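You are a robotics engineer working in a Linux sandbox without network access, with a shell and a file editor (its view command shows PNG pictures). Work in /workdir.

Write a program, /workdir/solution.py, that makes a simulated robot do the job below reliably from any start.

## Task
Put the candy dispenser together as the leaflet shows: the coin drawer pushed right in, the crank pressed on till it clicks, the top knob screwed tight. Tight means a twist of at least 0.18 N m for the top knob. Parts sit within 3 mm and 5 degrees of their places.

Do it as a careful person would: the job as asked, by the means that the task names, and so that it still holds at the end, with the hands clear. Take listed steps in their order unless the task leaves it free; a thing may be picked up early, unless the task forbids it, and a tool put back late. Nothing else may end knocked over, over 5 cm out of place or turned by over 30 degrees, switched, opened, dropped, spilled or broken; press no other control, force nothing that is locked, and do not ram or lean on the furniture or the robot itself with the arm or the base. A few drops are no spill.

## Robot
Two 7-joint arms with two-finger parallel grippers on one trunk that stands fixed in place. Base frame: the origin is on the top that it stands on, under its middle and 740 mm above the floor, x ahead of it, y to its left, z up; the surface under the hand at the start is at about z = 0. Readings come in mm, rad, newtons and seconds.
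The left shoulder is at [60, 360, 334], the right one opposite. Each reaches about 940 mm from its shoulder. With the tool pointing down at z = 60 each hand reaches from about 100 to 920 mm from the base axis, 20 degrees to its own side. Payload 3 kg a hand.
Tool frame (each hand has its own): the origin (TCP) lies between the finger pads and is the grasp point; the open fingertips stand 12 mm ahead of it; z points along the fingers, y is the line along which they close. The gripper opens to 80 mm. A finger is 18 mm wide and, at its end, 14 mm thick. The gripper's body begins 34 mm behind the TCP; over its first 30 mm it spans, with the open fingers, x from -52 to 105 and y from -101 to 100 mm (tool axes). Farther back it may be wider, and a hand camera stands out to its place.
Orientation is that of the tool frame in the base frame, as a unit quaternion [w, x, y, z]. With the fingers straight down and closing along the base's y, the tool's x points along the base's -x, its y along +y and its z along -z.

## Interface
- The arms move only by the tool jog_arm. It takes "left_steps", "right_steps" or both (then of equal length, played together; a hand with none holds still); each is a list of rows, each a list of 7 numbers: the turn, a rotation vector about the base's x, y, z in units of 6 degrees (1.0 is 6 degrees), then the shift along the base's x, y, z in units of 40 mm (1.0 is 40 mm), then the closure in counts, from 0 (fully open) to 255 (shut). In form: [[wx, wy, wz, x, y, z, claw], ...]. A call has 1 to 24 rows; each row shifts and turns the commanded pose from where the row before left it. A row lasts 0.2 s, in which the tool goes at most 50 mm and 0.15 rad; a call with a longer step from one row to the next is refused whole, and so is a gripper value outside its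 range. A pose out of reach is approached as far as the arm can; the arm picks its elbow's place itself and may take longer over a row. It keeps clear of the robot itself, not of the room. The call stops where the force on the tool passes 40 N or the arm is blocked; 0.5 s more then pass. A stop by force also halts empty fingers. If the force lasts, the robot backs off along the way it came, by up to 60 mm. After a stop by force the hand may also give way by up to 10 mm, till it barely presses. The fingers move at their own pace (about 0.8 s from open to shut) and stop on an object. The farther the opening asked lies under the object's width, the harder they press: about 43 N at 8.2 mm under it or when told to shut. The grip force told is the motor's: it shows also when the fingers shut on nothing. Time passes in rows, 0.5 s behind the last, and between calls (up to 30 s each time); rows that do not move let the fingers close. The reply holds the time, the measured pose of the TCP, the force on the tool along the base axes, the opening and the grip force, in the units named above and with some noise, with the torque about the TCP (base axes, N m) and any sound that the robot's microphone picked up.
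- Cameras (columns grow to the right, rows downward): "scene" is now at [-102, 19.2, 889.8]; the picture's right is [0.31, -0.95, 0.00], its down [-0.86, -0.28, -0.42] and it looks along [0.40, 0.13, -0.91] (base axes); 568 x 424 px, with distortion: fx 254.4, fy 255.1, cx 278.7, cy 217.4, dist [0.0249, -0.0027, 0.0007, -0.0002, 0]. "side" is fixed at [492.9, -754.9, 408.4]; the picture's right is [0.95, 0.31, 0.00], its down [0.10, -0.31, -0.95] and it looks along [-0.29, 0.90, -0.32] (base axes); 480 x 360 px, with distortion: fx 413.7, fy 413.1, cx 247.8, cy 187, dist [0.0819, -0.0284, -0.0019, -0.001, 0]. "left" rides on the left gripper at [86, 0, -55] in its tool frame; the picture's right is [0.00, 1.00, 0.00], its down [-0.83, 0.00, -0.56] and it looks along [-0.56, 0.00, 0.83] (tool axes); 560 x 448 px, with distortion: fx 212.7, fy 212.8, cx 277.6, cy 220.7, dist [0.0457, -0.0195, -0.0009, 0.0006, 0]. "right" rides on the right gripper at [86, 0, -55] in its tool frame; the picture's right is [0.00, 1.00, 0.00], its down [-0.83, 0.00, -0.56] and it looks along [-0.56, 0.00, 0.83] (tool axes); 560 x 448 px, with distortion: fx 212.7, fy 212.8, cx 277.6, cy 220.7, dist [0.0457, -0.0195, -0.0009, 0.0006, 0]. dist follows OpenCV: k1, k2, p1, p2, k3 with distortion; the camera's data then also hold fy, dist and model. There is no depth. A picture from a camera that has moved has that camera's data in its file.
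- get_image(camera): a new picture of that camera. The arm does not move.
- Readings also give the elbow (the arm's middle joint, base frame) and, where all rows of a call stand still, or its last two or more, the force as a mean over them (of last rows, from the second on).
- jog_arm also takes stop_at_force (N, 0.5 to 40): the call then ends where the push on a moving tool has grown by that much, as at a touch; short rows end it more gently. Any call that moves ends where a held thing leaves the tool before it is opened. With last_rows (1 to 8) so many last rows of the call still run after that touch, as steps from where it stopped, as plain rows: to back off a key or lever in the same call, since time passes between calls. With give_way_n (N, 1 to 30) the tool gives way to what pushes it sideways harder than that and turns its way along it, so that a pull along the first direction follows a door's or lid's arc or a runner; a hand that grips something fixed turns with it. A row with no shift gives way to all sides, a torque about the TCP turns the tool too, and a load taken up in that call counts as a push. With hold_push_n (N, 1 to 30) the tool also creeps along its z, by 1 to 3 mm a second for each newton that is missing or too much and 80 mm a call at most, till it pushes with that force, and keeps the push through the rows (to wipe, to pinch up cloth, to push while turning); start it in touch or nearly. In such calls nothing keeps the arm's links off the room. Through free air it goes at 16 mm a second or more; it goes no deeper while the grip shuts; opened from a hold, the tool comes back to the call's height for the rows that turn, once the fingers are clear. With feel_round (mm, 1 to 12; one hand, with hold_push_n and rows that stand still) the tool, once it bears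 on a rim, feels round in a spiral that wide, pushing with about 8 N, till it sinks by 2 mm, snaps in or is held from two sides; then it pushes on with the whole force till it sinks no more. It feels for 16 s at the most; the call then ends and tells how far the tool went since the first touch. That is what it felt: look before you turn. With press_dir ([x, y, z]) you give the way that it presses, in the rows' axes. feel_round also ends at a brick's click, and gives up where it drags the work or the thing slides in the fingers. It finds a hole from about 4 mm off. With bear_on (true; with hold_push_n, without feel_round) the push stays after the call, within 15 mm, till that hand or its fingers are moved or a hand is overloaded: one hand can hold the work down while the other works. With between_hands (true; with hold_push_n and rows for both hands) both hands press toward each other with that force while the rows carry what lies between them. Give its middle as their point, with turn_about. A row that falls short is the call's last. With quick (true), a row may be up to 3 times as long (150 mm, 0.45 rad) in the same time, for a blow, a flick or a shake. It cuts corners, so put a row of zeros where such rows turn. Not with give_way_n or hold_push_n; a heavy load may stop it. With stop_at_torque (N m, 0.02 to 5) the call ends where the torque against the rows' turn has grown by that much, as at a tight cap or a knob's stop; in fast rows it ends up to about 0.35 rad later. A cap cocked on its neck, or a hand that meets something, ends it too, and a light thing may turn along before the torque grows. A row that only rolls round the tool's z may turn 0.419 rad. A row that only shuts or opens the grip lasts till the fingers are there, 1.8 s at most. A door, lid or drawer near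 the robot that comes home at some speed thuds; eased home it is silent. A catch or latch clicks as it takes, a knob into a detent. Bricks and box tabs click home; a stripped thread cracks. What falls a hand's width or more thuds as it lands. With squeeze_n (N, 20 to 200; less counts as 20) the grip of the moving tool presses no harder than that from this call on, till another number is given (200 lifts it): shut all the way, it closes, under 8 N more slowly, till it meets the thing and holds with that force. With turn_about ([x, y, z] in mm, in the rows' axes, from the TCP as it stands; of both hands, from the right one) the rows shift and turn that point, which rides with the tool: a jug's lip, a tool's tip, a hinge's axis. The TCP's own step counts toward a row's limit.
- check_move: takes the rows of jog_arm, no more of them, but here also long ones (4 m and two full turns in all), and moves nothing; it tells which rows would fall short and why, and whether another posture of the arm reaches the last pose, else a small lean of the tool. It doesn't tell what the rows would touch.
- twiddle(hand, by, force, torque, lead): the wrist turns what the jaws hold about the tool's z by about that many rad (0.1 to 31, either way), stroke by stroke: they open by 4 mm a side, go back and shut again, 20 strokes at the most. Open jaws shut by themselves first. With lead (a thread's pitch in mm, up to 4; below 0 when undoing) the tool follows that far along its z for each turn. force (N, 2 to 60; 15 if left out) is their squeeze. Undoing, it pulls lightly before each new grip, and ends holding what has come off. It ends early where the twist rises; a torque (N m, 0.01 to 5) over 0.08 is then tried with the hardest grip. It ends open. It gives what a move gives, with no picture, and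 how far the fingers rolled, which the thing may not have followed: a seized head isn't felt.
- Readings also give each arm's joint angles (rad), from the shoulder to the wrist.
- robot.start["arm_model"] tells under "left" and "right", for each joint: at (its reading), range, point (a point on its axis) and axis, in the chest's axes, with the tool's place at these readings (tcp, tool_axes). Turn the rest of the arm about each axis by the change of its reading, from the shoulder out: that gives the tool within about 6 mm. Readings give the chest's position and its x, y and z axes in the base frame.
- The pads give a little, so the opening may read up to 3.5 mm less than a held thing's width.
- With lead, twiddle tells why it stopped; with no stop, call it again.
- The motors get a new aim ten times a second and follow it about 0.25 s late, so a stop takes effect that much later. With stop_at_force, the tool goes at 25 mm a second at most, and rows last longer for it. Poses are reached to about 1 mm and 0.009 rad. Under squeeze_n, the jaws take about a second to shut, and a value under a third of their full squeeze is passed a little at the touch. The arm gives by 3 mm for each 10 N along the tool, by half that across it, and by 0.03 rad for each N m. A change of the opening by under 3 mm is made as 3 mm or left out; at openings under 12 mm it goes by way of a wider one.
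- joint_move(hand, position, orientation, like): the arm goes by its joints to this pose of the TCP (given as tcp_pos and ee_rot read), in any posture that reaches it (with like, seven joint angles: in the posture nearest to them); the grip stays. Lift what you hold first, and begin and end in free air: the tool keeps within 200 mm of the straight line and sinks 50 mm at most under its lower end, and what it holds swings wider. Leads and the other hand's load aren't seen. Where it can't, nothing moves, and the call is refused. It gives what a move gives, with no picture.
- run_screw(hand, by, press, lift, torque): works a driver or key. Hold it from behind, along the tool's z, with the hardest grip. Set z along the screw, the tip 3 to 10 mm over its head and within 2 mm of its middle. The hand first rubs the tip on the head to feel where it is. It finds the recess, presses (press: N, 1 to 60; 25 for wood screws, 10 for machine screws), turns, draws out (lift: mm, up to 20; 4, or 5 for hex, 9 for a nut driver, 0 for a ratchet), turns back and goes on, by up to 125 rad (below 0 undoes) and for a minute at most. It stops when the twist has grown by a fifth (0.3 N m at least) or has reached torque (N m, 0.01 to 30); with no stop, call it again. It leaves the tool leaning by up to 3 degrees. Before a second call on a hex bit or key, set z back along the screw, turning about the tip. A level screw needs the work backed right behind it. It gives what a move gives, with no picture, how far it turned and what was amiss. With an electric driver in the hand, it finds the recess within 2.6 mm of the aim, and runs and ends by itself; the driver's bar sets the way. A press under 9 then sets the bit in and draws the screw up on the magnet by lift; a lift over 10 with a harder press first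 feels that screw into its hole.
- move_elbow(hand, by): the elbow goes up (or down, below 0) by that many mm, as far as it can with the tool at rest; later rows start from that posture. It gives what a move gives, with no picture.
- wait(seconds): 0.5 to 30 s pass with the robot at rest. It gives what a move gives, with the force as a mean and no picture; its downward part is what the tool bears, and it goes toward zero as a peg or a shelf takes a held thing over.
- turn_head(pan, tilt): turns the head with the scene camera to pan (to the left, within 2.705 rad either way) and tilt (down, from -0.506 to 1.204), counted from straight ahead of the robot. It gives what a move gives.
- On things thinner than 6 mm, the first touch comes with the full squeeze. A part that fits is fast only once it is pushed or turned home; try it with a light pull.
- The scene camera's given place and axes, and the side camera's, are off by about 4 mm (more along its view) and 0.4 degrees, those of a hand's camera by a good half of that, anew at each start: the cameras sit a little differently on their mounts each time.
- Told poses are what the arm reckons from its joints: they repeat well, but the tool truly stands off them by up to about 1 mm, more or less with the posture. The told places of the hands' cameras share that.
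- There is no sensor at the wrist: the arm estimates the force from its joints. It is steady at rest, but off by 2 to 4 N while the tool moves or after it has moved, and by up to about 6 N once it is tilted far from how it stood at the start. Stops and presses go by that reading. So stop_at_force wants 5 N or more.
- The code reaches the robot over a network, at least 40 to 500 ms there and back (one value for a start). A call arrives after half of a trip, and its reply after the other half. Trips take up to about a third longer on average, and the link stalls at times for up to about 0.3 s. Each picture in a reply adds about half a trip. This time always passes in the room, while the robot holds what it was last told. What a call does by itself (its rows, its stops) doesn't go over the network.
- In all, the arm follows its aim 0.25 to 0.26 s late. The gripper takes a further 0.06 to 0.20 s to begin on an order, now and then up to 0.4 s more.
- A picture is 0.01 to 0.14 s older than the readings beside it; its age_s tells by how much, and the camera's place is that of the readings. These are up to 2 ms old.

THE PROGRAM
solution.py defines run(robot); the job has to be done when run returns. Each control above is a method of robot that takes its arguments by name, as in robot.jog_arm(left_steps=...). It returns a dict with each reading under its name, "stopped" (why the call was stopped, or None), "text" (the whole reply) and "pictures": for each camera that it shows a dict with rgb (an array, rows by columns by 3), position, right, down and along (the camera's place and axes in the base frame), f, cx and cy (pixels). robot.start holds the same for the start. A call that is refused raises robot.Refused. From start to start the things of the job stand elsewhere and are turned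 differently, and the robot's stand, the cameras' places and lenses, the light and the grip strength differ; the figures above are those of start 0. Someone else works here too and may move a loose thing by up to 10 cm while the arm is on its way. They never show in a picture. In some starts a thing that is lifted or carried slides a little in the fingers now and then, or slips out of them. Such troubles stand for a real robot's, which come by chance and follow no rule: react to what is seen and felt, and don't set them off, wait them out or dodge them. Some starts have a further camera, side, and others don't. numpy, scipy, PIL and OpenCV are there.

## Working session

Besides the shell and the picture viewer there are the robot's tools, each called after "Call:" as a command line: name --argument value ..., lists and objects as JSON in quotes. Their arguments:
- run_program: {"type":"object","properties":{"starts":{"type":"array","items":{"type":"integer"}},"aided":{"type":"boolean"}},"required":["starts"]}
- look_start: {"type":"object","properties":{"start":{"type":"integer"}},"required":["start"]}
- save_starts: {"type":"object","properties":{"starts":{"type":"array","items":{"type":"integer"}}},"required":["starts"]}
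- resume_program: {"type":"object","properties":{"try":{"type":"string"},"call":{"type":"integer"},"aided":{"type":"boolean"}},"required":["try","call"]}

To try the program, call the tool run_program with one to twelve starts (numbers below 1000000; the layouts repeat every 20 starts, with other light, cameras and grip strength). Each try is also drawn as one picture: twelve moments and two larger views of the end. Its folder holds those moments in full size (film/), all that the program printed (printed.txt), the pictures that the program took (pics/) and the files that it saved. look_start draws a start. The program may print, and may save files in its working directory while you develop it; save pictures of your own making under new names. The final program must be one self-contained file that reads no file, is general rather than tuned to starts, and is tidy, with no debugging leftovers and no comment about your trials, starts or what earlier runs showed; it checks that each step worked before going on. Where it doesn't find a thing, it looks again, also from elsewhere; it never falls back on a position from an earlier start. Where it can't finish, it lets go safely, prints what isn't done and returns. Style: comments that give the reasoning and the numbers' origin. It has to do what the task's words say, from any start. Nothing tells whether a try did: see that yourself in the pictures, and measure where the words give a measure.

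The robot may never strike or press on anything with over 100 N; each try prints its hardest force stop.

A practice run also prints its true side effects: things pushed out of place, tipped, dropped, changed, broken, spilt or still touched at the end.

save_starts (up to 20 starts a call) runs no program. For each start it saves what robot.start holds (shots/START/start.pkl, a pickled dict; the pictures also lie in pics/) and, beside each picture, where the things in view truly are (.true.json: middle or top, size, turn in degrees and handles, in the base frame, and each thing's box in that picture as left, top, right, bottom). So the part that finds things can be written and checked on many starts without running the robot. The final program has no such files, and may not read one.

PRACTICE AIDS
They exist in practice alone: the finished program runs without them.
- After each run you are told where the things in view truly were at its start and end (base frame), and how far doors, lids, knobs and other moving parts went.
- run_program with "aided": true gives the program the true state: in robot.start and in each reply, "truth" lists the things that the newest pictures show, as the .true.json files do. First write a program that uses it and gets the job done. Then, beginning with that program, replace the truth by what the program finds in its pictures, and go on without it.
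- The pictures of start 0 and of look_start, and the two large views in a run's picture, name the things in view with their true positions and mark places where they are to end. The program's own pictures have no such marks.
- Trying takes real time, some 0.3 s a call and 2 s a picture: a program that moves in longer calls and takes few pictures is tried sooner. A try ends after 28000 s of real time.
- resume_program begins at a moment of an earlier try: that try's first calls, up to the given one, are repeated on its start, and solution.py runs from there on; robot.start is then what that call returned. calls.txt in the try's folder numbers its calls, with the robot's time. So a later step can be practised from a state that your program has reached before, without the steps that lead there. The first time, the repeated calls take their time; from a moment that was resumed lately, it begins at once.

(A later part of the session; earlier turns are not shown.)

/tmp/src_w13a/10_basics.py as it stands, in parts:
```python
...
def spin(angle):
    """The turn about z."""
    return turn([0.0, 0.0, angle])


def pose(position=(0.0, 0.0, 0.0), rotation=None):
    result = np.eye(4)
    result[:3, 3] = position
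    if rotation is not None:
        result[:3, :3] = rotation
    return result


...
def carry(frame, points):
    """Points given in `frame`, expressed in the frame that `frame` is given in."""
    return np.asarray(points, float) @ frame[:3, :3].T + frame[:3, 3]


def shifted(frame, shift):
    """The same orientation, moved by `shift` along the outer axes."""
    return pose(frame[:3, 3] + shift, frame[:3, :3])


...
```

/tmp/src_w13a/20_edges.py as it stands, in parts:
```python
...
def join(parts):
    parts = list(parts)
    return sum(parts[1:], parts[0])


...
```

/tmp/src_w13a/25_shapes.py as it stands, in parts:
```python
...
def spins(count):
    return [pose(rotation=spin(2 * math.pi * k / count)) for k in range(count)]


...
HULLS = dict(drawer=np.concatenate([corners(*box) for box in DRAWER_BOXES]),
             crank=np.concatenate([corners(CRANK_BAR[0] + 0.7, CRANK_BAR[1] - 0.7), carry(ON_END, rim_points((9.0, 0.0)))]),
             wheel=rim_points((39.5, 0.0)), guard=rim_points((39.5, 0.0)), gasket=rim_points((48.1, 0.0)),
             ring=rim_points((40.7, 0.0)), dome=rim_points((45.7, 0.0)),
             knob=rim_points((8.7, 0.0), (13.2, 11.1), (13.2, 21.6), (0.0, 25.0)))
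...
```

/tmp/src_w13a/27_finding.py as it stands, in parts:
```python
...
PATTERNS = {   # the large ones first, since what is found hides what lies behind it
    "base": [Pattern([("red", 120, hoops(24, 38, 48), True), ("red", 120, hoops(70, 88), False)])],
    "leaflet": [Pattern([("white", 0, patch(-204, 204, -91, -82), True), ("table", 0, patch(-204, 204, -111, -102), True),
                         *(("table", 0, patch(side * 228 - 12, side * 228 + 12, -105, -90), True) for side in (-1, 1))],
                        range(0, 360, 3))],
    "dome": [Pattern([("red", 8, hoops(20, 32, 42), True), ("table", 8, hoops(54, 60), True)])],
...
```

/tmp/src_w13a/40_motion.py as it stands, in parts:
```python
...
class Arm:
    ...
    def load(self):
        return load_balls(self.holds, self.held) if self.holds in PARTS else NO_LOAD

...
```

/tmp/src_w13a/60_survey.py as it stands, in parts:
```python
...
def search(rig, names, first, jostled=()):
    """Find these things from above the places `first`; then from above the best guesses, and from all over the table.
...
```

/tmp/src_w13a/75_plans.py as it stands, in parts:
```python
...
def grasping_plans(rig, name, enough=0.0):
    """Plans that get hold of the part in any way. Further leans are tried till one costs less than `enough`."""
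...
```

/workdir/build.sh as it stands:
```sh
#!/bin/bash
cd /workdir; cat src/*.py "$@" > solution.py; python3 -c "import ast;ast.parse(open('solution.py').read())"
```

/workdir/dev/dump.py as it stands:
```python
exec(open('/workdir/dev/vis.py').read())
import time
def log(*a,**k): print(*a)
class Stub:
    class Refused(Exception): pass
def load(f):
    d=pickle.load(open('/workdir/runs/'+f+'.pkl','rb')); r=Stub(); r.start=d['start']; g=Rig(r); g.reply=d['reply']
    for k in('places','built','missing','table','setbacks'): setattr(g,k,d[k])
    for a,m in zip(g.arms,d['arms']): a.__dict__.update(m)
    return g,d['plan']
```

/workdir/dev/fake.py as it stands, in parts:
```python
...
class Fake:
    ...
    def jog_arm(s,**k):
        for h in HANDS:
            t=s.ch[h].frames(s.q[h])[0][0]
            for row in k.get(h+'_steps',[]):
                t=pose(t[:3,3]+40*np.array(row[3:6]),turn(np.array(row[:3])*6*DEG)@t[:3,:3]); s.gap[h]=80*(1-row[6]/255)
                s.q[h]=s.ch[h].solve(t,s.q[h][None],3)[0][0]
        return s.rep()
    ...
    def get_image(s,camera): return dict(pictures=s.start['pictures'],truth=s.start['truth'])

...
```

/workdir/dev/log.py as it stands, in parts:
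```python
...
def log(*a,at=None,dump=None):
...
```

```bash
cd /workdir && for s in 159 165 167; do echo == $s; grep -v " find \| base 0\| > heard" runs/055_start$s/log.txt | awk '/putting on the dispensing/{p=1} /putting on the globe gasket/{exit} p{print}' | sed 's/array//g' | cut -c1-330; done; grep "check\|barred" runs/055_start163/log.txt | cut -c1-500
```

```text
== 159
 495/145 v30 STEP putting on the dispensing wheel
 512/154 v30    > check right [183.  297.   25.7] head 19 lean -32 [ 1.   0.7  0.4  1.1  0.2  1.7 -2.1] right hand would fall short: row 3, 4 (row 3: the arm would meet the robot's body; short by 69.0 mm and 0.0 rad; another posture of the arm reaches the last pose)
 512/154 v30 barred right [183.  297.   25.7] [ 1.   0.7  0.4  1.1  0.2  1.7 -2.1] [d01]
 512/154 v30 SETBACK no arm can get there [d02]
 543/164 v31    > check right [186.  294.   25.5] head 19 lean -27 [ 0.8  0.7  0.8  1.2 -0.   1.6 -2. ] right hand would fall short: row 3, 4 (row 3: the arm would meet the robot's body; short by 68.0 mm and 0.0 rad; another posture of the arm reaches the last pose)
 543/164 v31 barred right [186.  294.   25.5] [ 0.8  0.7  0.8  1.2 -0.   1.6 -2. ] [d03]
 543/164 v31 SETBACK no arm can get there [d04]
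 605/179 v35 fallen wheel 3 0.86 [(0.91, 0), (0.9, 0)]
 605/179 v35 lies wheel 0 0 | true-est [ 1.5 -0.1  0. ] yaw 0
 633/189 v35    > check right [185.5 297.1  25.7] head 20 lean -32 [ 1.2  0.6  0.1  1.1  0.4  1.7 -2.2] right hand would fall short: row 3, 4 (row 3: the arm would meet the robot's body; short by 71.0 mm and 0.0 rad; another posture of the arm reaches the last pose)
 633/189 v35 barred right [185.5 297.1  25.7] [ 1.2  0.6  0.1  1.1  0.4  1.8 -2.2] [d05]
 633/189 v35 SETBACK no arm can get there [d06]
 712/209 v43 fallen wheel 3 0.87 [(0.83, 0), (0.82, 0), (0.81, 0)]
 712/209 v43 lies wheel 0 0 | true-est [ 1.3 -0.3  0. ] yaw 0
 742/220 v43    > check right [185.7 297.3  25.7] head 20 lean -32 [ 0.7  0.9  1.1  1.1 -0.2  1.7 -1.9] right hand would fall short: row 3, 4 (row 3: the arm would meet the robot's body; short by 72.0 mm and 0.0 rad; another posture of the arm reaches the last pose)
 742/220 v43 barred right [185.7 297.3  25.7] [ 0.7  0.9  1.1  1.1 -0.2  1.7 -1.9] [d07]
 742/220 v43 SETBACK no arm can get there [d08]
 805/235 v47 fallen wheel 3 0.77 [(0.78, 0)]
 805/235 v47 lies wheel 0 0 | true-est [ 1.5 -0.5 -0. ] yaw 0
 842/255 v47 take globe left lean 0 cost 2.85
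 847/256 v49 lying globe 0.70 388 | true-est [0.2 1.9 0.5]
 873/256 v49 laid globe 0 lean 0 short 0.90 | true-est [1.  0.  2.5]
 893/262 v49 take wheel right lean -27 cost 2.79
 899/262 v51 lying wheel 0.93 203 | true-est [-0.6 -0.3  0. ] yaw 0
 922/263 v51 laid wheel 0 lean -27 short 1.08 | true-est [-1.  0. -0.] yaw 2
 937/265 v51 take wheel left lean 47 cost 0.21
 942/266 v53 lying wheel 0.99 224 | true-est [0.5 0.8 0. ] yaw 1
 962/267 v55 rod [ 0.8  0.8 -0. ] 0.86 88
 962/267 v55 in hand wheel 19.80 (0.55, 142, ([-1.1, -0. ,  0.4]), ([ 0. ,  0.2, -0. ])) (0.68, 140, ([-0.2, -0.2,  0. ]), ([-3.5, -1.3,  2.5])) | true-est [ 1.2 -0.   0.4] yaw -5
 974/267 v55 threading 258.00 | true-est [ 1.  -0.3  1. ] yaw -1
 979/267 v55 down 0.00 | true-est [ 1.2 -0.1  0.9] yaw -1
 979/267 v56 in hand wheel 19.80 (0.67, 142, ([ 0.2,  0. , -0. ]), ([-0.1, -0.3, -0. ])) (0.68, 142, ([ 0.2, -0.1, -0. ]), ([-0.3, -0.3, -0. ])) | true-est [ 1.2 -0.1  0.9] yaw -1
 979/267 v56 rolled 0.05
 983/267 v57 seated wheel [-0.4  0.5 -2.9] [ 0.  -0.3 -1.3] 0.92 227 | true-est [0.5 0.3 0. ] yaw -1
 985/267 v57 STEP putting on the guard plate
 993/269 v57 take guard left lean 47 cost 0.22
 998/270 v59 lying guard 0.98 249 | true-est [-0.8 -1.1  0. ] yaw -0
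1022/270 v61 rod [ 1.   0.8 -0. ] 0.79 88
1022/271 v61 in hand guard 21.00 (0.76, 164, ([-1. , -0.1,  0.5]), ([-0. ,  0.2,  0. ])) (0.76, 164, ([-1.1, -0.3,  0.5]), ([-0.3,  0.2, -0.2])) | true-est [1.1 0.1 0.6] yaw 0
1032/271 v61 threading 258.00 | true-est [ 0.3 -0.   1.3] yaw 0
1038/271 v61 down 0.00 | true-est [ 0.5 -0.   1.5] yaw 0
1038/271 v62 in hand guard 21.00 (0.55, 164, ([ 0.2, -0. , -0. ]), ([-0.1, -0.3,  0.1])) (0.56, 164, ([ 0.2, -0.1, -0.1]), ([-0.3, -0.2,  0.1])) | true-est [ 0.5 -0.   1.5] yaw 0
1038/271 v62 rolled 0.30
1042/271 v63 seated guard [ 1.  -0.2 -2. ] [-0.1 -0.1 -0.2] 0.91 249 | true-est [2.  1.1 0. ] yaw 0
== 165
 431/115 v25 STEP putting on the dispensing wheel
 455/123 v25 refused right [-0.2  0.6  1.8  2.  -0.6  1.5 -2.9] [-0.5  0.8  1.3  1.5 -1.1  1.7 -2. ] [-0.2  0.5  1.9  2.1 -0.5  1.5 -3.1] it found no way there; nothing moved
 458/123 v25 refused right [-0.2  0.6  1.8  2.1 -0.6  1.5 -3. ] [-0.2  0.5  1.8  2.1 -0.5  1.5 -3. ] [-0.2  0.5  1.9  2.1 -0.5  1.5 -3.1] it found no way there; nothing moved
 460/123 v25 refused right [-0.2  0.6  1.8  2.1 -0.6  1.5 -3. ] [-0.2  0.5  1.8  2.1 -0.5  1.5 -3. ] [-0.2  0.5  1.9  2.1 -0.5  1.5 -3.1] it found no way there; nothing moved
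 462/124 v25 refused right [-0.2  0.6  1.8  2.1 -0.6  1.6 -3. ] [-0.2  0.6  1.8  2.1 -0.5  1.5 -3. ] [-0.2  0.5  1.9  2.1 -0.5  1.5 -3.1] it found no way there; nothing moved
 462/124 v25 refused right [-0.2  0.6  1.8  2.1 -0.6  1.6 -3. ] None [-0.2  0.5  1.9  2.1 -0.5  1.5 -3.1] it found no way there; nothing moved
 464/124 v25 refused right [-0.1  0.6  1.8  2.1 -0.6  1.5 -3. ] [-0.2  0.5  1.8  2.1 -0.5  1.5 -3. ] [-0.2  0.5  1.9  2.1 -0.5  1.5 -3.1] it found no way there; nothing moved
 466/124 v25 refused right [-0.1  0.6  1.8  2.2 -0.5  1.6 -3.1] [-0.2  0.6  1.8  2.2 -0.5  1.6 -3.2] [-0.2  0.5  1.9  2.1 -0.5  1.5 -3.1] it found no way there; nothing moved
 468/124 v25 refused right [-0.2  0.6  1.8  2.1 -0.5  1.6 -3.1] [-0.2  0.6  1.8  2.1 -0.5  1.6 -3.1] [-0.2  0.5  1.9  2.1 -0.5  1.5 -3.1] it found no way there; nothing moved
 468/124 v25 barred right [ 96.  105.   24.6] [-0.2  0.5  1.9  2.1 -0.5  1.5 -3.1] [d01]
 471/125 v25    > check right [ 96.  105.   24.6] head 76 lean -14 [-0.3  0.4  1.9  2.1 -0.3  1.4 -2.7] right hand would fall short: row 3, 4 (row 3: the arm would meet the other arm; short by 246.0 mm and 0.0 rad; another posture of the arm reaches the last pose)
 471/125 v25 barred right [ 96.  105.   24.6] [-0.3  0.4  1.9  2.1 -0.3  1.4 -2.7] [d02]
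 471/127 v25 barred right [ 96.  105.   25.5] [ 1.3  0.   0.1  2.   0.2  1.6 -2.8] [d03]
 471/127 v25 SETBACK no arm can get there [d04]
 502/134 v26    > check right [ 96.  105.   25.5] head 61 lean -27 [-0.   0.5  1.6  2.  -0.2  1.6 -2.4] right hand would fall short: row 3, 4 (row 3: the arm would meet the other arm; short by 182.0 mm and 0.0 rad; another posture of the arm reaches the last pose)
 502/134 v26 barred right [ 96.  105.   25.5] [-0.   0.5  1.6  2.  -0.2  1.6 -2.5] [d05]
 511/135 v26 take wheel right lean 30 cost 4.70
 516/135 v28 lying wheel 0.98 224 | true-est [-0.2  0.9  0. ] yaw 0
 548/136 v28 laid wheel 0 lean 30 short 1.06 | true-est [0. 1. 1.] yaw 6
 564/138 v28 take wheel left lean 47 cost 0.33
 569/139 v30 lying wheel 0.99 221 | true-est [ 0.6 -0.   0. ] yaw -0
 589/139 v32 rod [ 0.2  0.5 -0. ] 0.89 88
 589/139 v32 in hand wheel 20.30 (0.77, 135, ([ 0.1, -0. , -0. ]), ([ 0. , -1.1,  0.1])) (0.77, 135, ([0.1, 0. , 0. ]), ([ 0.2, -1.3,  0.4])) | true-est [ 0.9  0.4 -0.1] yaw -0
 597/139 v32 threading 258.00 | true-est [ 1.3  0.4 -0.3] yaw 5
 603/139 v32 down 0.00 | true-est [ 0.7  0.7 -0.4] yaw 5
 603/140 v33 in hand wheel 19.90 (0.6, 131, ([-0.2, -0.1, -0.3]), ([ 0. , -0.9,  0. ])) (0.67, 132, ([-0. , -0.5,  0. ]), ([ 1.8, -1.8, -2.7])) | true-est [ 0.7  0.7 -0.4] yaw 5
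 603/140 v33 rolled -4.49
 606/140 v34 in hand wheel 19.90 (0.61, 131, ([-0.2, -0. , -0.3]), ([ 0.1, -1.1, -0. ])) (0.7, 131, ([ 0.1, -0.6,  0.3]), ([ 2.4, -2.5, -3.2])) | true-est [ 0.8  0.2 -0.5] yaw 5
 606/140 v34 rolled -0.49
 610/140 v35 seated wheel [ 0.4 -0.3 -2.9] [-0.1 -0.1  9.1] 0.87 227 | true-est [0.6 0.5 0. ] yaw 9
 612/140 v35 STEP putting on the guard plate
 621/143 v35 take guard left lean 47 cost 0.41
 626/143 v37 lying guard 1.00 243 | true-est [-0.3  1.   0. ] yaw 0
 647/143 v39 rod [ 0.   0.6 -0. ] 0.95 88
 647/144 v39 in hand guard 19.90 (0.65, 154, ([-0.9,  0. , -0.2]), ([0. , 0.4, 0. ])) (0.83, 153, ([-0.8,  0.1, -0.2]), ([ 4.1,  0.5, -3.6])) | true-est [1.3 0.3 1.1] yaw 6
 647/144 v39 SETBACK it slid in the fingers [d06]
 658/144 v41 rod [ 0.3  1.1 -0. ] 0.83 88
 658/145 v41 in hand guard 19.90 (0.82, 154, ([-0., -0., -0.]), ([0.1, 0.1, 0. ])) (0.84, 154, ([-0.1,  0.1, -0.1]), ([0.3, 0.4, 0.2])) | true-est [ 0.4 -0.3  1. ] yaw -0
 666/145 v41 threading 258.00 | true-est [ 1.1 -0.1  1. ] yaw 0
 671/145 v41 down 0.00 | true-est [0.4 0.1 1.3] yaw 0
 671/145 v42 in hand guard 19.90 (0.67, 154, ([ 0.6, -0. , -0.5]), ([ 0.1, -0.8,  0.1])) (0.69, 153, ([ 0.7,  0.1, -0.4]), ([ 0.4, -0.9,  0.2])) | true-est [0.4 0.1 1.3] yaw 0
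 671/145 v42 rolled 0.06
 676/145 v43 seated guard [ 0.2 -0.8 -1.6] [-0.4 -0.2 -0.2] 0.90 246 | true-est [0.4 0.7 0. ] yaw -0
== 167
 377/102 v26 STEP putting on the dispensing wheel
 386/107 v26    > check left [  75.  -129.    24.7] head 146 lean 15 [ 1.2 -0.1  0.3  2.1  0.2  1.3  0.8] left hand would fall short: row 3, 4 (row 3: the arm would meet the other arm; short by 249.0 mm and 0.0 rad; another posture of the arm reaches the last pose)
 386/107 v26 barred left [  75.  -129.    24.7] [ 1.1 -0.1  0.4  2.1  0.2  1.3  0.8] [d01]
 392/107 v26    > check left [  75.  -129.    24.6] head -34 lean -14 [ 1.1 -0.1  0.4  2.1  0.2  1.3 -2.4] left hand would fall short: row 3, 4 (row 3: the arm would meet the other arm; short by 169.0 mm and 0.0 rad; another posture of the arm reaches the last pose)
 392/107 v26 barred left [  75.  -129.    24.6] [ 1.1 -0.1  0.3  2.1  0.2  1.3 -2.4] [d02]
 392/107 v26 SETBACK no arm can get there [d03]
 419/113 v27 take wheel left lean 15 cost 3.16
 423/114 v29 lying wheel 0.94 222 | true-est [ 0.6 -0.3  0. ] yaw 0
 446/114 v29 laid wheel 0 lean 15 short 0.36 | true-est [0. 0. 0.] yaw 0
 456/116 v29 take wheel left lean 47 cost 0.20
 461/117 v31 lying wheel 0.99 225 | true-est [-0.2  0.2 -0. ] yaw -0
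 479/117 v33 rod [ 0.5 -0.1 -0. ] 0.72 88
 479/118 v33 in hand wheel 20.20 (0.76, 124, ([ 0.1, -0.1, -0.2]), ([ 0.2, -0.4, -0.1])) (0.77, 123, ([ 0.1, -0.2, -0.2]), ([ 0.5, -0.4, -0.6])) | true-est [ 1.1 -0.1  0.2] yaw 0
 488/118 v33 threading 258.00 | true-est [ 0.2  0.1 -0.1] yaw -0
 493/118 v33 down 0.00 | true-est [ 0.4  0.6 -0.6] yaw -0
 493/118 v34 in hand wheel 20.20 (0.75, 124, ([0.3, 0. , 0.2]), ([ 0. , -0.8,  0. ])) (0.77, 125, ([0.5, 0.1, 0.2]), ([ 0.2, -1.3,  0.1])) | true-est [ 0.4  0.6 -0.6] yaw -0
 493/118 v34 rolled -0.22
 496/118 v35 seated wheel [ 0.9  0.4 -2.9] [-0.1 -0.5  1. ] 0.89 227 | true-est [0.9 0.5 0. ] yaw 1
 498/118 v35 STEP putting on the guard plate
 502/120 v35 take guard right lean 47 cost 0.18
 506/121 v37 lying guard 1.00 243 | true-est [0.2 0.2 0. ] yaw -0
 535/121 v39 rod [ 0.1  0.  -0. ] 0.79 88
 535/122 v39 in hand guard 20.30 (0.85, 169, ([-0.7, -0.2,  1.1]), ([ 0.3,  0.5, -0.1])) (0.85, 170, ([-0.8, -0.2,  1.1]), ([ 0.3,  0.6, -0.3])) | true-est [-0.2  0.3  0.1] yaw 1
 546/122 v39 threading 258.00 | true-est [0.3 0.7 1.4] yaw 0
 551/122 v39 down 0.00 | true-est [-0.5  0.2  2. ] yaw 0
 551/122 v40 in hand guard 20.20 (0.71, 170, ([ 0.2, -0.1, -0.1]), ([ 0.2, -0.2, -0.2])) (0.71, 170, ([ 0.2, -0.1, -0.1]), ([ 0.2, -0.3, -0.4])) | true-est [-0.5  0.2  2. ] yaw 0
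 551/122 v40 rolled -0.35
 555/122 v41 seated guard [ 0.2  0.2 -1.7] [-0.1 -0.5  2.3] 0.92 244 | true-est [-0.3  0.3  0. ] yaw 2
 214/ 79 v18    > check left [  86.1 -200.3   16.2] head 100 lean -27 [-0.2  0.6  1.8  2.3 -1.   0.7  0.8] left hand would fall short: row 3 (row 3: the arm would meet the other arm; short by 215.0 mm and 0.0 rad; another posture of the arm reaches the last pose)
 214/ 79 v18 barred left [  86.1 -200.3   16.2] [-0.2  0.6  1.8  2.3 -1.   0.7  0.8] [d01]
```

```bash
cd /workdir && awk '$1>588 && $1<612' runs/055_start165/full.txt | cut -c1-250; for d in runs/043_* runs/047_* runs/055_*; do grep -h "rolled\|seated wheel\|seated guard" $d/log.txt | awk -v D=${d:5} '/rolled/{r=r" "$NF} /seated/{print D, $(NF>0?0:0), "| rolled", r; r=""}' | sed 's/.*\(start[0-9]*\).*seated \([a-z]*\) \(\[[^]]*\]\) \(\[[^]]*\]\).*yaw \([-0-9]*\) |/\1 \2 \4 trueyaw \5/'; done | awk '{printf "%s%s", $0, (NR%2?"   ||  ":"\n")}'
```

```text
589.0 v31 jog_arm left 7 rows d=[  27.2 -100.3    0.3] claw 255  | pos [287.7, -33.5, 313.1] F [-1.6, 1.9, -1.5] M [0.03, 0.18, 0.14] gap 20.3 | 
591.6 v32 jog_arm left 4 rows d=[-80.4  32.4  -0.1] claw 255  | pos [207.4, -0.9, 312.7] F [0.0, -0.1, 0.0] M [0.16, -0.1, 0.04] gap 20.3 | 
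593.4 v32 jog_arm left 4 rows d=[ -0.1  -0.2 -15.7] claw 255  | pos [207.5, -1.1, 297.4] F [-1.0, -0.7, 0.3] M [0.29, -0.15, 0.02] gap 19.9 | 
597.4 v32 jog_arm left 16 rows d=[ -0.2   0.  -14.4] claw 255 {'stop_at_force': 6.0} | pos [207.4, -1.4, 282.3] F [-0.9, 2.3, 1.5] M [-0.01, -0.04, 0.2] gap 19.9 | 
602.9 v32 jog_arm left 23 rows d=[ -0.1   0.3 -85.3] claw 255 {'stop_at_force': 8.0} | pos [207.0, -1.7, 196.4] F [-1.5, -1.0, 1.3] M [0.26, -0.08, 0.06] gap 19.9 | 
605.6 v33 jog_arm left 5 rows d=[0. 0. 0.] claw 255  | pos [207.0, -1.3, 196.5] F [-3.8, -0.3, -0.7] M [0.24, -0.04, 0.0] gap 19.9 | 
607.7 v34 jog_arm left 1 rows d=[0. 0. 0.] claw 134  | pos [208.0, -1.2, 196.5] F [-2.2, -0.3, -0.2] M [0.15, -0.07, -0.05] gap 37.8 | 
610.0 v34 jog_arm left 7 rows d=[-1.  -0.1 65. ] claw 134  | pos [206.6, -1.0, 261.2] F [-0.5, -0.3, -2.1] M [0.2, 0.21, -0.15] gap 37.8 | 
start142 wheel [-0.2 -0.3  0.3] trueyaw 1 rolled    ||  start142 guard [ 0.2 -0.2  1.4] trueyaw 1 rolled 
start143 wheel [-0.3 -0.1  1.7] trueyaw 2 rolled    ||  start143 guard [ 0.1 -0.  -1. ] trueyaw -1 rolled 
start144 wheel [-0.5 -0.6 -1.9] trueyaw -1 rolled    ||  start144 guard [ 0.1 -0.5  5.2] trueyaw 5 rolled 
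start146 wheel [ 0.6 -0.4 -0.1] trueyaw -0 rolled    ||  start146 guard [-0.  -0.2 -0.1] trueyaw -0 rolled 
start147 wheel [-0.4  1.  -0.5] trueyaw -0 rolled    ||  start147 guard [-0.2  0.1 -0.9] trueyaw -1 rolled 
start148 wheel [ 0.  -0.1  0.2] trueyaw 0 rolled    ||  start148 guard [ 0.2  0.4 -0.8] trueyaw -0 rolled 
start149 wheel [-0.2  0.3  1.5] trueyaw 1 rolled    ||  start149 guard [-0.3  0.4 -6.1] trueyaw -6 rolled 
start150 wheel [-0.5  0.3 -1.6] trueyaw -2 rolled  0.44   ||  start150 guard [ 0.1 -0.4 -0.4] trueyaw -0 rolled  0.46
start151 wheel [0.4 0.5 0.3] trueyaw 0 rolled  0.08   ||  start151 guard [ 0.3  0.2 -0.8] trueyaw -1 rolled  0.07
start153 wheel [ 0.1 -0.5 -1.8] trueyaw -2 rolled  0.41   ||  start153 guard [ 0.8  0.2 -2.7] trueyaw -2 rolled  2.17 0.25
start154 wheel [-0.1  0.  -0.3] trueyaw -1 rolled  0.25   ||  start154 guard [-0.1 -0.1 -0.2] trueyaw -1 rolled  0.50
start155 wheel [-0.1  0.2 -0.7] trueyaw -1 rolled  0.49   ||  start155 guard [-0.5  0.  -1. ] trueyaw -1 rolled  0.09
start156 wheel [-0.5 -0.1 -2.1] trueyaw -2 rolled  0.65   ||  start156 guard [ 0.5 -0.6  1.6] trueyaw 2 rolled  -1.43
start157 wheel [-0.2  0.  -0.7] trueyaw -1 rolled  0.46   ||  start157 guard [ 0.5 -0.3  1.1] trueyaw 1 rolled  -1.00
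start158 wheel [-0.7  0.1 -0.1] trueyaw -0 rolled  0.09   ||  start158 guard [ 0.2 -0.4  0.4] trueyaw 0 rolled  0.27
start159 wheel [ 0.  -0.3 -1.3] trueyaw -1 rolled  0.05   ||  start159 guard [-0.1 -0.1 -0.2] trueyaw 0 rolled  0.30
start160 wheel [ 0.2  0.  -0.9] trueyaw -1 rolled  -0.06   ||  start160 guard [ 0.2  0.  -0. ] trueyaw -0 rolled  -0.12
start161 wheel [ 0.1 -0.8 -1. ] trueyaw -1 rolled  3.83 0.71   ||  start161 guard [0.  0.  0.8] trueyaw 1 rolled  -3.80 -0.11
start162 wheel [-0.5 -0.1  1.6] trueyaw 1 rolled  -1.97 -0.35   ||  start162 guard [ 0.5 -0.   0.5] trueyaw 1 rolled  -0.60
start163 wheel [-0.2  0.5  1.1] trueyaw 1 rolled  0.22   ||  start163 guard [ 0.3 -0.1 -0.5] trueyaw -1 rolled  -0.14
start164 wheel [-0.3 -0.7 -0.9] trueyaw -1 rolled  1.68 -0.11   ||  start164 guard [-0.1 -0.4 -1.6] trueyaw -2 rolled  -0.06
start165 wheel [-0.1 -0.1  9.1] trueyaw 9 rolled  -4.49 -0.49   ||  start165 guard [-0.4 -0.2 -0.2] trueyaw -0 rolled  0.06
start166 wheel [ 0.5 -0.4  0.5] trueyaw 0 rolled  -0.49   ||  start166 guard [ 0.2 -0.3 -1. ] trueyaw -1 rolled  0.36
start167 wheel [-0.1 -0.5  1. ] trueyaw 1 rolled  -0.22   ||  start167 guard [-0.1 -0.5  2.3] trueyaw 2 rolled  -0.35
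```

```bash
cd /workdir && cat > /tmp/j.py <<'E'
import glob,re,numpy as np
np.set_printoptions(precision=1,suppress=True)
import sys
for d in sorted(sum((glob.glob('runs/%s_*'%a) for a in sys.argv[1:]),[])):
    L=open(d+'/log.txt').read().split('\n'); F=[l for l in open(d+'/full.txt') if '| pos' in l]
    last=None
    for l in L:
        if ' rolled ' in l: last=float(l.split()[-1])
        m=re.search(r' *(\d+)/.* seated (wheel|guard) \[.*?\] \[(.*?)\]',l)
        if m:
            t=int(m.group(1)); k=min(range(len(F)),key=lambda i:abs(float(F[i].split()[0])-t))
            g=lambda s,key: np.array(eval(re.search(key+r' (\[.*?\])',s).group(1)))
            print(d[-3:],m.group(2),'spin %.1f'%(float(m.group(3).split()[-1])+last),'jump',g(F[k-1],'pos')-g(F[k-2],'pos'),'dF',g(F[k-1],'F')-g(F[k-2],'F'))
E
python3 /tmp/j.py 047 055
```

```text
150 wheel spin -1.2 jump [0.  0.  0.1] dF [-0.1 -0.1  0.4]
150 guard spin 0.1 jump [0.  0.1 0.1] dF [ 0.  -0.1  0. ]
151 wheel spin 0.4 jump [ 0.2  1.1 -0.3] dF [-0.3  3.6  0.3]
151 guard spin -0.7 jump [0.1 0.  0.1] dF [0.1 0.2 0.1]
153 wheel spin -1.4 jump [ 0.   0.  -0.1] dF [0.  0.  0.3]
153 guard spin -2.5 jump [0. 0. 0.] dF [0.3 0.1 0.1]
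154 wheel spin -0.0 jump [0.1 0.  0.1] dF [0.  0.1 0.5]
154 guard spin 0.3 jump [-0.1  0.   0. ] dF [0. 0. 0.]
155 wheel spin -0.2 jump [0.  0.  0.1] dF [-0.2 -0.8  0. ]
155 guard spin -0.9 jump [0. 0. 0.] dF [ 0.1 -0.1  0.1]
156 wheel spin -1.5 jump [0.  0.  0.1] dF [0.1 0.1 0.3]
156 guard spin 0.2 jump [0. 0. 0.] dF [0.2 0.1 0.4]
157 wheel spin -0.2 jump [-0.1  0.   0.1] dF [-0.1 -0.1  0.2]
157 guard spin 0.1 jump [ 0.  -0.3 -0.8] dF [-1.   0.1  0.1]
158 wheel spin -0.0 jump [0.  0.  0.1] dF [-1.7 -0.8  0.5]
158 guard spin 0.7 jump [-0.3  0.9  0.3] dF [-0.4 -0.6  0.9]
159 wheel spin -1.2 jump [0.2 0.  0.1] dF [0.1 0.2 0.3]
159 guard spin 0.1 jump [0.  0.  0.1] dF [0.  0.  0.2]
160 wheel spin -1.0 jump [0.  0.  0.1] dF [-0.1 -0.1  0.4]
160 guard spin -0.1 jump [0.1 0.  0.1] dF [-0.1 -0.1  0.3]
161 wheel spin -0.3 jump [0.1 0.  0. ] dF [-0.1  0.   0.2]
161 guard spin 0.7 jump [0.1 0.  0. ] dF [ 0.6 -1.1  0.3]
162 wheel spin 1.2 jump [0.1 0.  0. ] dF [0.  0.1 0.5]
162 guard spin -0.1 jump [0.1 0.  0.1] dF [-0.1 -0.1  0. ]
163 wheel spin 1.3 jump [0. 0. 0.] dF [0.  0.  0.4]
163 guard spin -0.6 jump [0. 0. 0.] dF [0.  0.  0.1]
164 wheel spin -1.0 jump [0. 0. 0.] dF [-0.1 -0.2  0.3]
164 guard spin -1.7 jump [0.  0.1 0. ] dF [-0.1  0.1  0.1]
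165 wheel spin 8.6 jump [1.  0.1 0. ] dF [1.6 0.  0.5]
165 guard spin -0.1 jump [0.1 0.  0.1] dF [0.  0.  0.3]
166 wheel spin 0.0 jump [0.1 0.  0. ] dF [0.1 0.  0.5]
166 guard spin -0.6 jump [ 0.  -0.1  0.1] dF [-0.8 -0.2  1.6]
167 wheel spin 0.8 jump [0. 0. 0.] dF [-0.1  0.   0.4]
167 guard spin 1.9 jump [0.  0.  0.1] dF [ 0.  -0.1  0.1]
```

```bash
cd /workdir && grep " 60[2-8]\." runs/055_start165/calls.txt; cat > solution.py <<'E'
def run(robot):
    def show(r): print(r['left_tcp_pos'], r['left_wrist_force'], r['stopped'])
    show(robot.start)
    show(robot.jog_arm(left_steps=[[0,0,0,0,0,0.5/40,255]]*4+[[0,0,0,0,0,0,255]], stop_at_force=0.5))
    show(robot.jog_arm(left_steps=[[0,0,0,0,0,0,134]]))
    show(robot.jog_arm(left_steps=[[0,0,0,0,0,0.3,134]]*5))
    robot.get_image(camera='left')
E
```

```text
251 602.9 s jog_arm
252 603.3 s get_image
253 605.6 s jog_arm
254 605.9 s get_image
255 607.7 s jog_arm
```

Call:
resume_program --try "055_start165" --call 254 --aided true

```text
start 165: the program ran to its end; ended at 607 s after 4 calls; force stops 0; side effects: none; picture: runs/056_start165/film.png
truly, at the start (base frame, mm): candy dispenser base middle [302.0, 28.0, 134.0], turned -24.0 degrees; dispensing wheel middle [97.0, 105.0, 11.0], turned -101.0 degrees; guard plate middle [286.0, -437.0, 9.0], turned -114.0 degrees; globe gasket middle [325.0, -132.0, 5.0], turned -140.0 degrees; dispenser globe middle [464.0, 212.0, 53.0], turned 140.0 degrees; top ring middle [489.0, -39.0, 6.0], turned -17.0 degrees; dispenser dome middle [436.0, 397.0, 14.0], turned -107.0 degrees; coin drawer middle [211.0, 248.0, 11.0], turned 21.0 degrees; dispenser crank middle [242.0, -267.0, 9.0], turned -56.0 degrees; top knob middle [108.0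, -211.0, 13.0], turned -69.0 degrees; leaflet middle [522.0, -364.0, 133.0], turned -92.0 degrees
truly, at the end (base frame, mm): candy dispenser base middle [210.0, 0.0, 134.0], turned 105.0 degrees; dispensing wheel middle [208.0, -1.0, 111.0], turned -19.0 degrees; guard plate middle [286.0, -437.0, 9.0], turned -114.0 degrees; globe gasket middle [325.0, -132.0, 5.0], turned -140.0 degrees; dispenser globe middle [464.0, 212.0, 53.0], turned 140.0 degrees; top ring middle [489.0, -39.0, 6.0], turned -17.0 degrees; dispenser dome middle [436.0, 397.0, 14.0], turned -107.0 degrees; coin drawer middle [249.0, 11.0, 20.0], turned 105.0 degrees; dispenser crank middle [278.0, 18.0, 72.0], turned 105.0 degrees; top knob middle [108.0, -211.0, 13.0], turned -69.0 degrees
[207.9, -1.2, 197.1] [-1.2, 0.1, 0.4] None
[207.8, -1.1, 197.4] [-1.6, 0.5, 0.2] stopped in row 4 (left hand): the force on the tool changed by as much as was asked; the commanded pose now lies on the row's line, as far along as the tool got
[207.8, -1.1, 197.4] [-1.8, 0.4, 0.3] None
[207.2, -0.6, 257.2] [-1.4, -0.4, -0.7] None
```

```bash
cd /workdir; ./build.sh dev/log.py; ls -d runs/03[5-9]* runs/04[0-6]*| tr '\n' ' '; for d in runs/04[0-2]_*; do echo == $d; f=$d/log.txt; [ -f $f ] || f=$d/printed.txt; grep "take globe\|laid globe\|lies globe\|SETBACK\|TRUTH\|AFTER" $f | cut -c1-150 | head -40; done | head -150
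```

```text
runs/035_start104 runs/036_start104 runs/037_start121 runs/037_start122 runs/037_start123 runs/037_start137 runs/037_start138 runs/037_start139 runs/038_start140 runs/038_start145 runs/039_start140 runs/040_start140 runs/041_start140 runs/042_start140 runs/043_start141 runs/043_start142 runs/043_start143 runs/043_start144 runs/043_start146 runs/043_start147 runs/043_start148 runs/043_start149 runs/044_start149 runs/045_start149 runs/046_start149 == runs/040_start140
1265/  0 v0 SETBACK start [d01]
1307/ 16 v5 SETBACK no arm can get there [d02]
1358/ 32 v10 SETBACK no arm can get there [d03]
1437/ 52 v19 SETBACK no arm can get there [d04]
1493/ 69 v24 SETBACK no arm can get there [d05]
1545/ 87 v29 SETBACK no arm can get there [d06]
1624/106 v38 SETBACK no arm can get there [d07]
1672/121 v43 SETBACK no arm can get there [d08]
1725/136 v48 SETBACK no arm can get there [d09]
1798/154 v57 SETBACK no arm can get there [d10]
== runs/041_start140
1265/  0 v0 SETBACK start [d01]
1337/ 70 v5 take globe left lean 65 cost 24.64
1342/ 71 v7 SETBACK it is not where it was [d02]
1424/139 v12 take globe left lean 65 cost 24.79
1429/139 v14 SETBACK it is not where it was [d03]
1521/215 v23 take globe left lean 61 cost 24.84
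1522/215 v24 SETBACK the globe has been moved [d04]
1598/284 v29 take globe left lean 41 cost 25.24
1603/285 v31 SETBACK it is not where it was [d05]
1682/353 v36 take globe left lean 65 cost 24.79
1688/354 v38 SETBACK it is not where it was [d06]
1784/425 v47 take globe left lean 65 cost 25.32
1788/426 v49 SETBACK it is not where it was [d07]
1866/498 v54 take globe left lean 41 cost 24.90
1871/498 v56 SETBACK it is not where it was [d08]
1951/569 v61 take globe left lean 65 cost 24.79
1957/569 v63 SETBACK it is not where it was [d09]
2061/645 v72 take globe left lean 65 cost 24.61
2066/645 v74 SETBACK it is not where it was [d10]
== runs/042_start140
1265/  0 v0 SETBACK start [d01]
1337/ 41 v5 take globe left lean 61 cost 24.99
1367/ 42 v6 laid globe 84 lean 41 short 0.93 | true-est [-1.4  3.6 -0.6]
1446/ 99 v11 take globe left lean 54 cost 4.64
1477/100 v12 laid globe 0 lean -14 short 6.88 | true-est [  5.  -11.    6.5]
1482/100 v12 AFTER [590. 330.   0.] 0.00
1485/100 v13 TRUTH {'name': 'dispenser globe', 'centre': [599.0, 310.0, 53.0], 'size': [121.0, 121.0, 105.0], 'yaw': -115.0, 'tilt': 0, 'foot_top_z': 
```

```bash
cd /workdir && python3 - <<'E'
import pickle
d=pickle.load(open('runs/055_start165/d06.pkl','rb'))
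print(list(d['reply'])); print(d['reply']['text'][:1500])
E
grep -h -o "the commanded pose[^|]*" runs/055_*/full.txt | sort | uniq -c; awk '$1>572 && $1<590' runs/055_start165/full.txt | cut -c1-200
```

```text
['stopped', 'text', 'clock', 'left_tcp_pos', 'left_ee_rot', 'left_wrist_force', 'left_mean force', 'left_moment', 'left_finger_gap', 'left_grip_force', 'left_joint angles', 'left_elbow', 'right_tcp_pos', 'right_ee_rot', 'right_wrist_force', 'right_mean force', 'right_moment', 'right_finger_gap', 'right_grip_force', 'right_joint angles', 'right_elbow', "left joints allow a turn about the tool's z of", 'chest position', 'chest axes', 'head pan, tilt', 'truth']
clock: 647.4
left_tcp_pos: [293.9, -13.2, 306.9]
left_ee_rot: [-0.384, -0.238, 0.887, -0.103]
left_wrist_force: [-0.1, 0.1, -0.2]
left_mean force: [0.02, -0.12, -0.02]
left_moment: [0.18, 0.17, -0.02]
left_finger_gap: 19.9
left_grip_force: 41.4
left_joint angles: [0.67, -0.134, 0.044, 2.361, 0.791, 1.344, 0.876]
left_elbow: [88.0, 332.9, 657.9]
right_tcp_pos: [289.8, -640.0, 469.7]
right_ee_rot: [0.0, 0.423, 0.906, 0.001]
right_wrist_force: [-2.0, -0.6, 1.0]
right_mean force: [-1.95, -0.46, 1.14]
right_moment: [-0.09, -0.24, -0.01]
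right_finger_gap: 37.4
right_grip_force: 0.0
right_joint angles: [-0.169, -0.738, -0.504, 2.292, -0.33, 1.525, 0.332]
right_elbow: [-104.0, -371.9, 615.9]
left joints allow a turn about the tool's z of: [4.538, -1.222]
chest position: [-0.1, -0.1, 334.1]
chest axes: [[1.0, 0.0, 0.0], [0.0, 1.0, 0.0], [0.0, 0.0, 1.0]]
head pan, tilt: [0.0, 1.143]
      7 the commanded pose is now the measured one
     57 the commanded pose now lies on the row's line, as far along as the tool got
575.1 v30 jog_arm left 12 rows d=[  0.4  -0.5 -25.9] claw 96 {'stop_at_force': 8.0} | pos [588.9, 31.1, 25.0] F [0.3, 0.9, 1.7] M [0.34, 0.03, 0.02] gap 49.9 | 
576.6 v30 jog_arm left 1 rows d=[0. 0. 0.] claw 255  | pos [588.9, 31.2, 25.1] F [0.1, 1.1, 1.5] M [0.33, 0.03, 0.03] gap 20.3 | 
580.9 v30 jog_arm left 17 rows d=[  1.5  -1.1 327.3] claw 255  | pos [590.4, 29.4, 352.8] F [-0.6, 0.6, -0.9] M [0.08, 0.04, 0.07] gap 20.3 | 
584.1 v30 joint_move left   | pos [259.7, 67.7, 351.2] F [-0.3, -0.3, 0.7] M [0.29, 0.02, 0.03] gap 20.3 | 
586.2 v30 jog_arm left 4 rows d=[  0.6  -0.3 -38.2] claw 255  | pos [260.6, 67.4, 312.7] F [-0.6, 1.2, 1.4] M [0.24, -0.06, 0.01] gap 20.3 | 
589.0 v31 jog_arm left 7 rows d=[  27.2 -100.3    0.3] claw 255  | pos [287.7, -33.5, 313.1] F [-1.6, 1.9, -1.5] M [0.03, 0.18, 0.14] gap 20.3 | 
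```

```bash
cd /workdir && cat > /tmp/cov.py <<'E'
exec(open('/workdir/dev/dump.py').read())
def log(*a,**k): pass
import sys
g,_=load('054_start141/d02')
keep={k:g.places[k] for k in('base','leaflet')}
rng=np.random.default_rng(0)
for wall in ('leaflet','base'):
  for name in ('crank','drawer','knob','wheel','gasket','ring','dome'):
    res=[]
    for i in range(8):
        F=keep[wall]
        if wall=='leaflet': p,n=carry(F,[rng.uniform(-180,180),-96.5,0]),F[:3,1]
        else:
            T=F@spins(4)[rng.integers(1,4)]; p,n=carry(T,[56,rng.uniform(-25,25),0]),-T[:3,0]
        f=pose(p,spin(rng.uniform(0,6.28)))@PATTERNS[name][0].rest
        P=carry(f,HULLS[name]); f=shifted(f,-n*(((P-p)@n).max()+rng.uniform(0,3)))
        g.places=dict(keep); g.places[name]=f; r='-'
        for sb in (0,4,7):
            g.setbacks=sb
            if grasping_plans(g,name): r=str(sb); break
        res.append(r)
    print(wall,name,' '.join(res),flush=True)
E
timeout 570 python3 /tmp/cov.py
```

```text
leaflet crank 0 0 0 0 - 7 - 0
leaflet drawer 0 0 0 0 0 0 0 0
leaflet knob 0 0 0 0 0 0 0 0
leaflet wheel 0 0 0 0 0 0 0 0
leaflet gasket 0 0 0 0 0 0 0 0
leaflet ring 0 0 0 0 0 0 0 0
leaflet dome 0 0 0 0 0 0 0 0
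base crank 0 0 - - - - 0 0
base drawer 0 - 0 0 0 0 4 0
base knob 7 4 7 4 0 4 7 4
base wheel 0 0 0 0 0 0 0 0
base gasket 0 0 0 0 0 0 0 0
base ring 0 0 0 0 0 0 0 0
base dome 0 0 0 0 0 0 0 0
```

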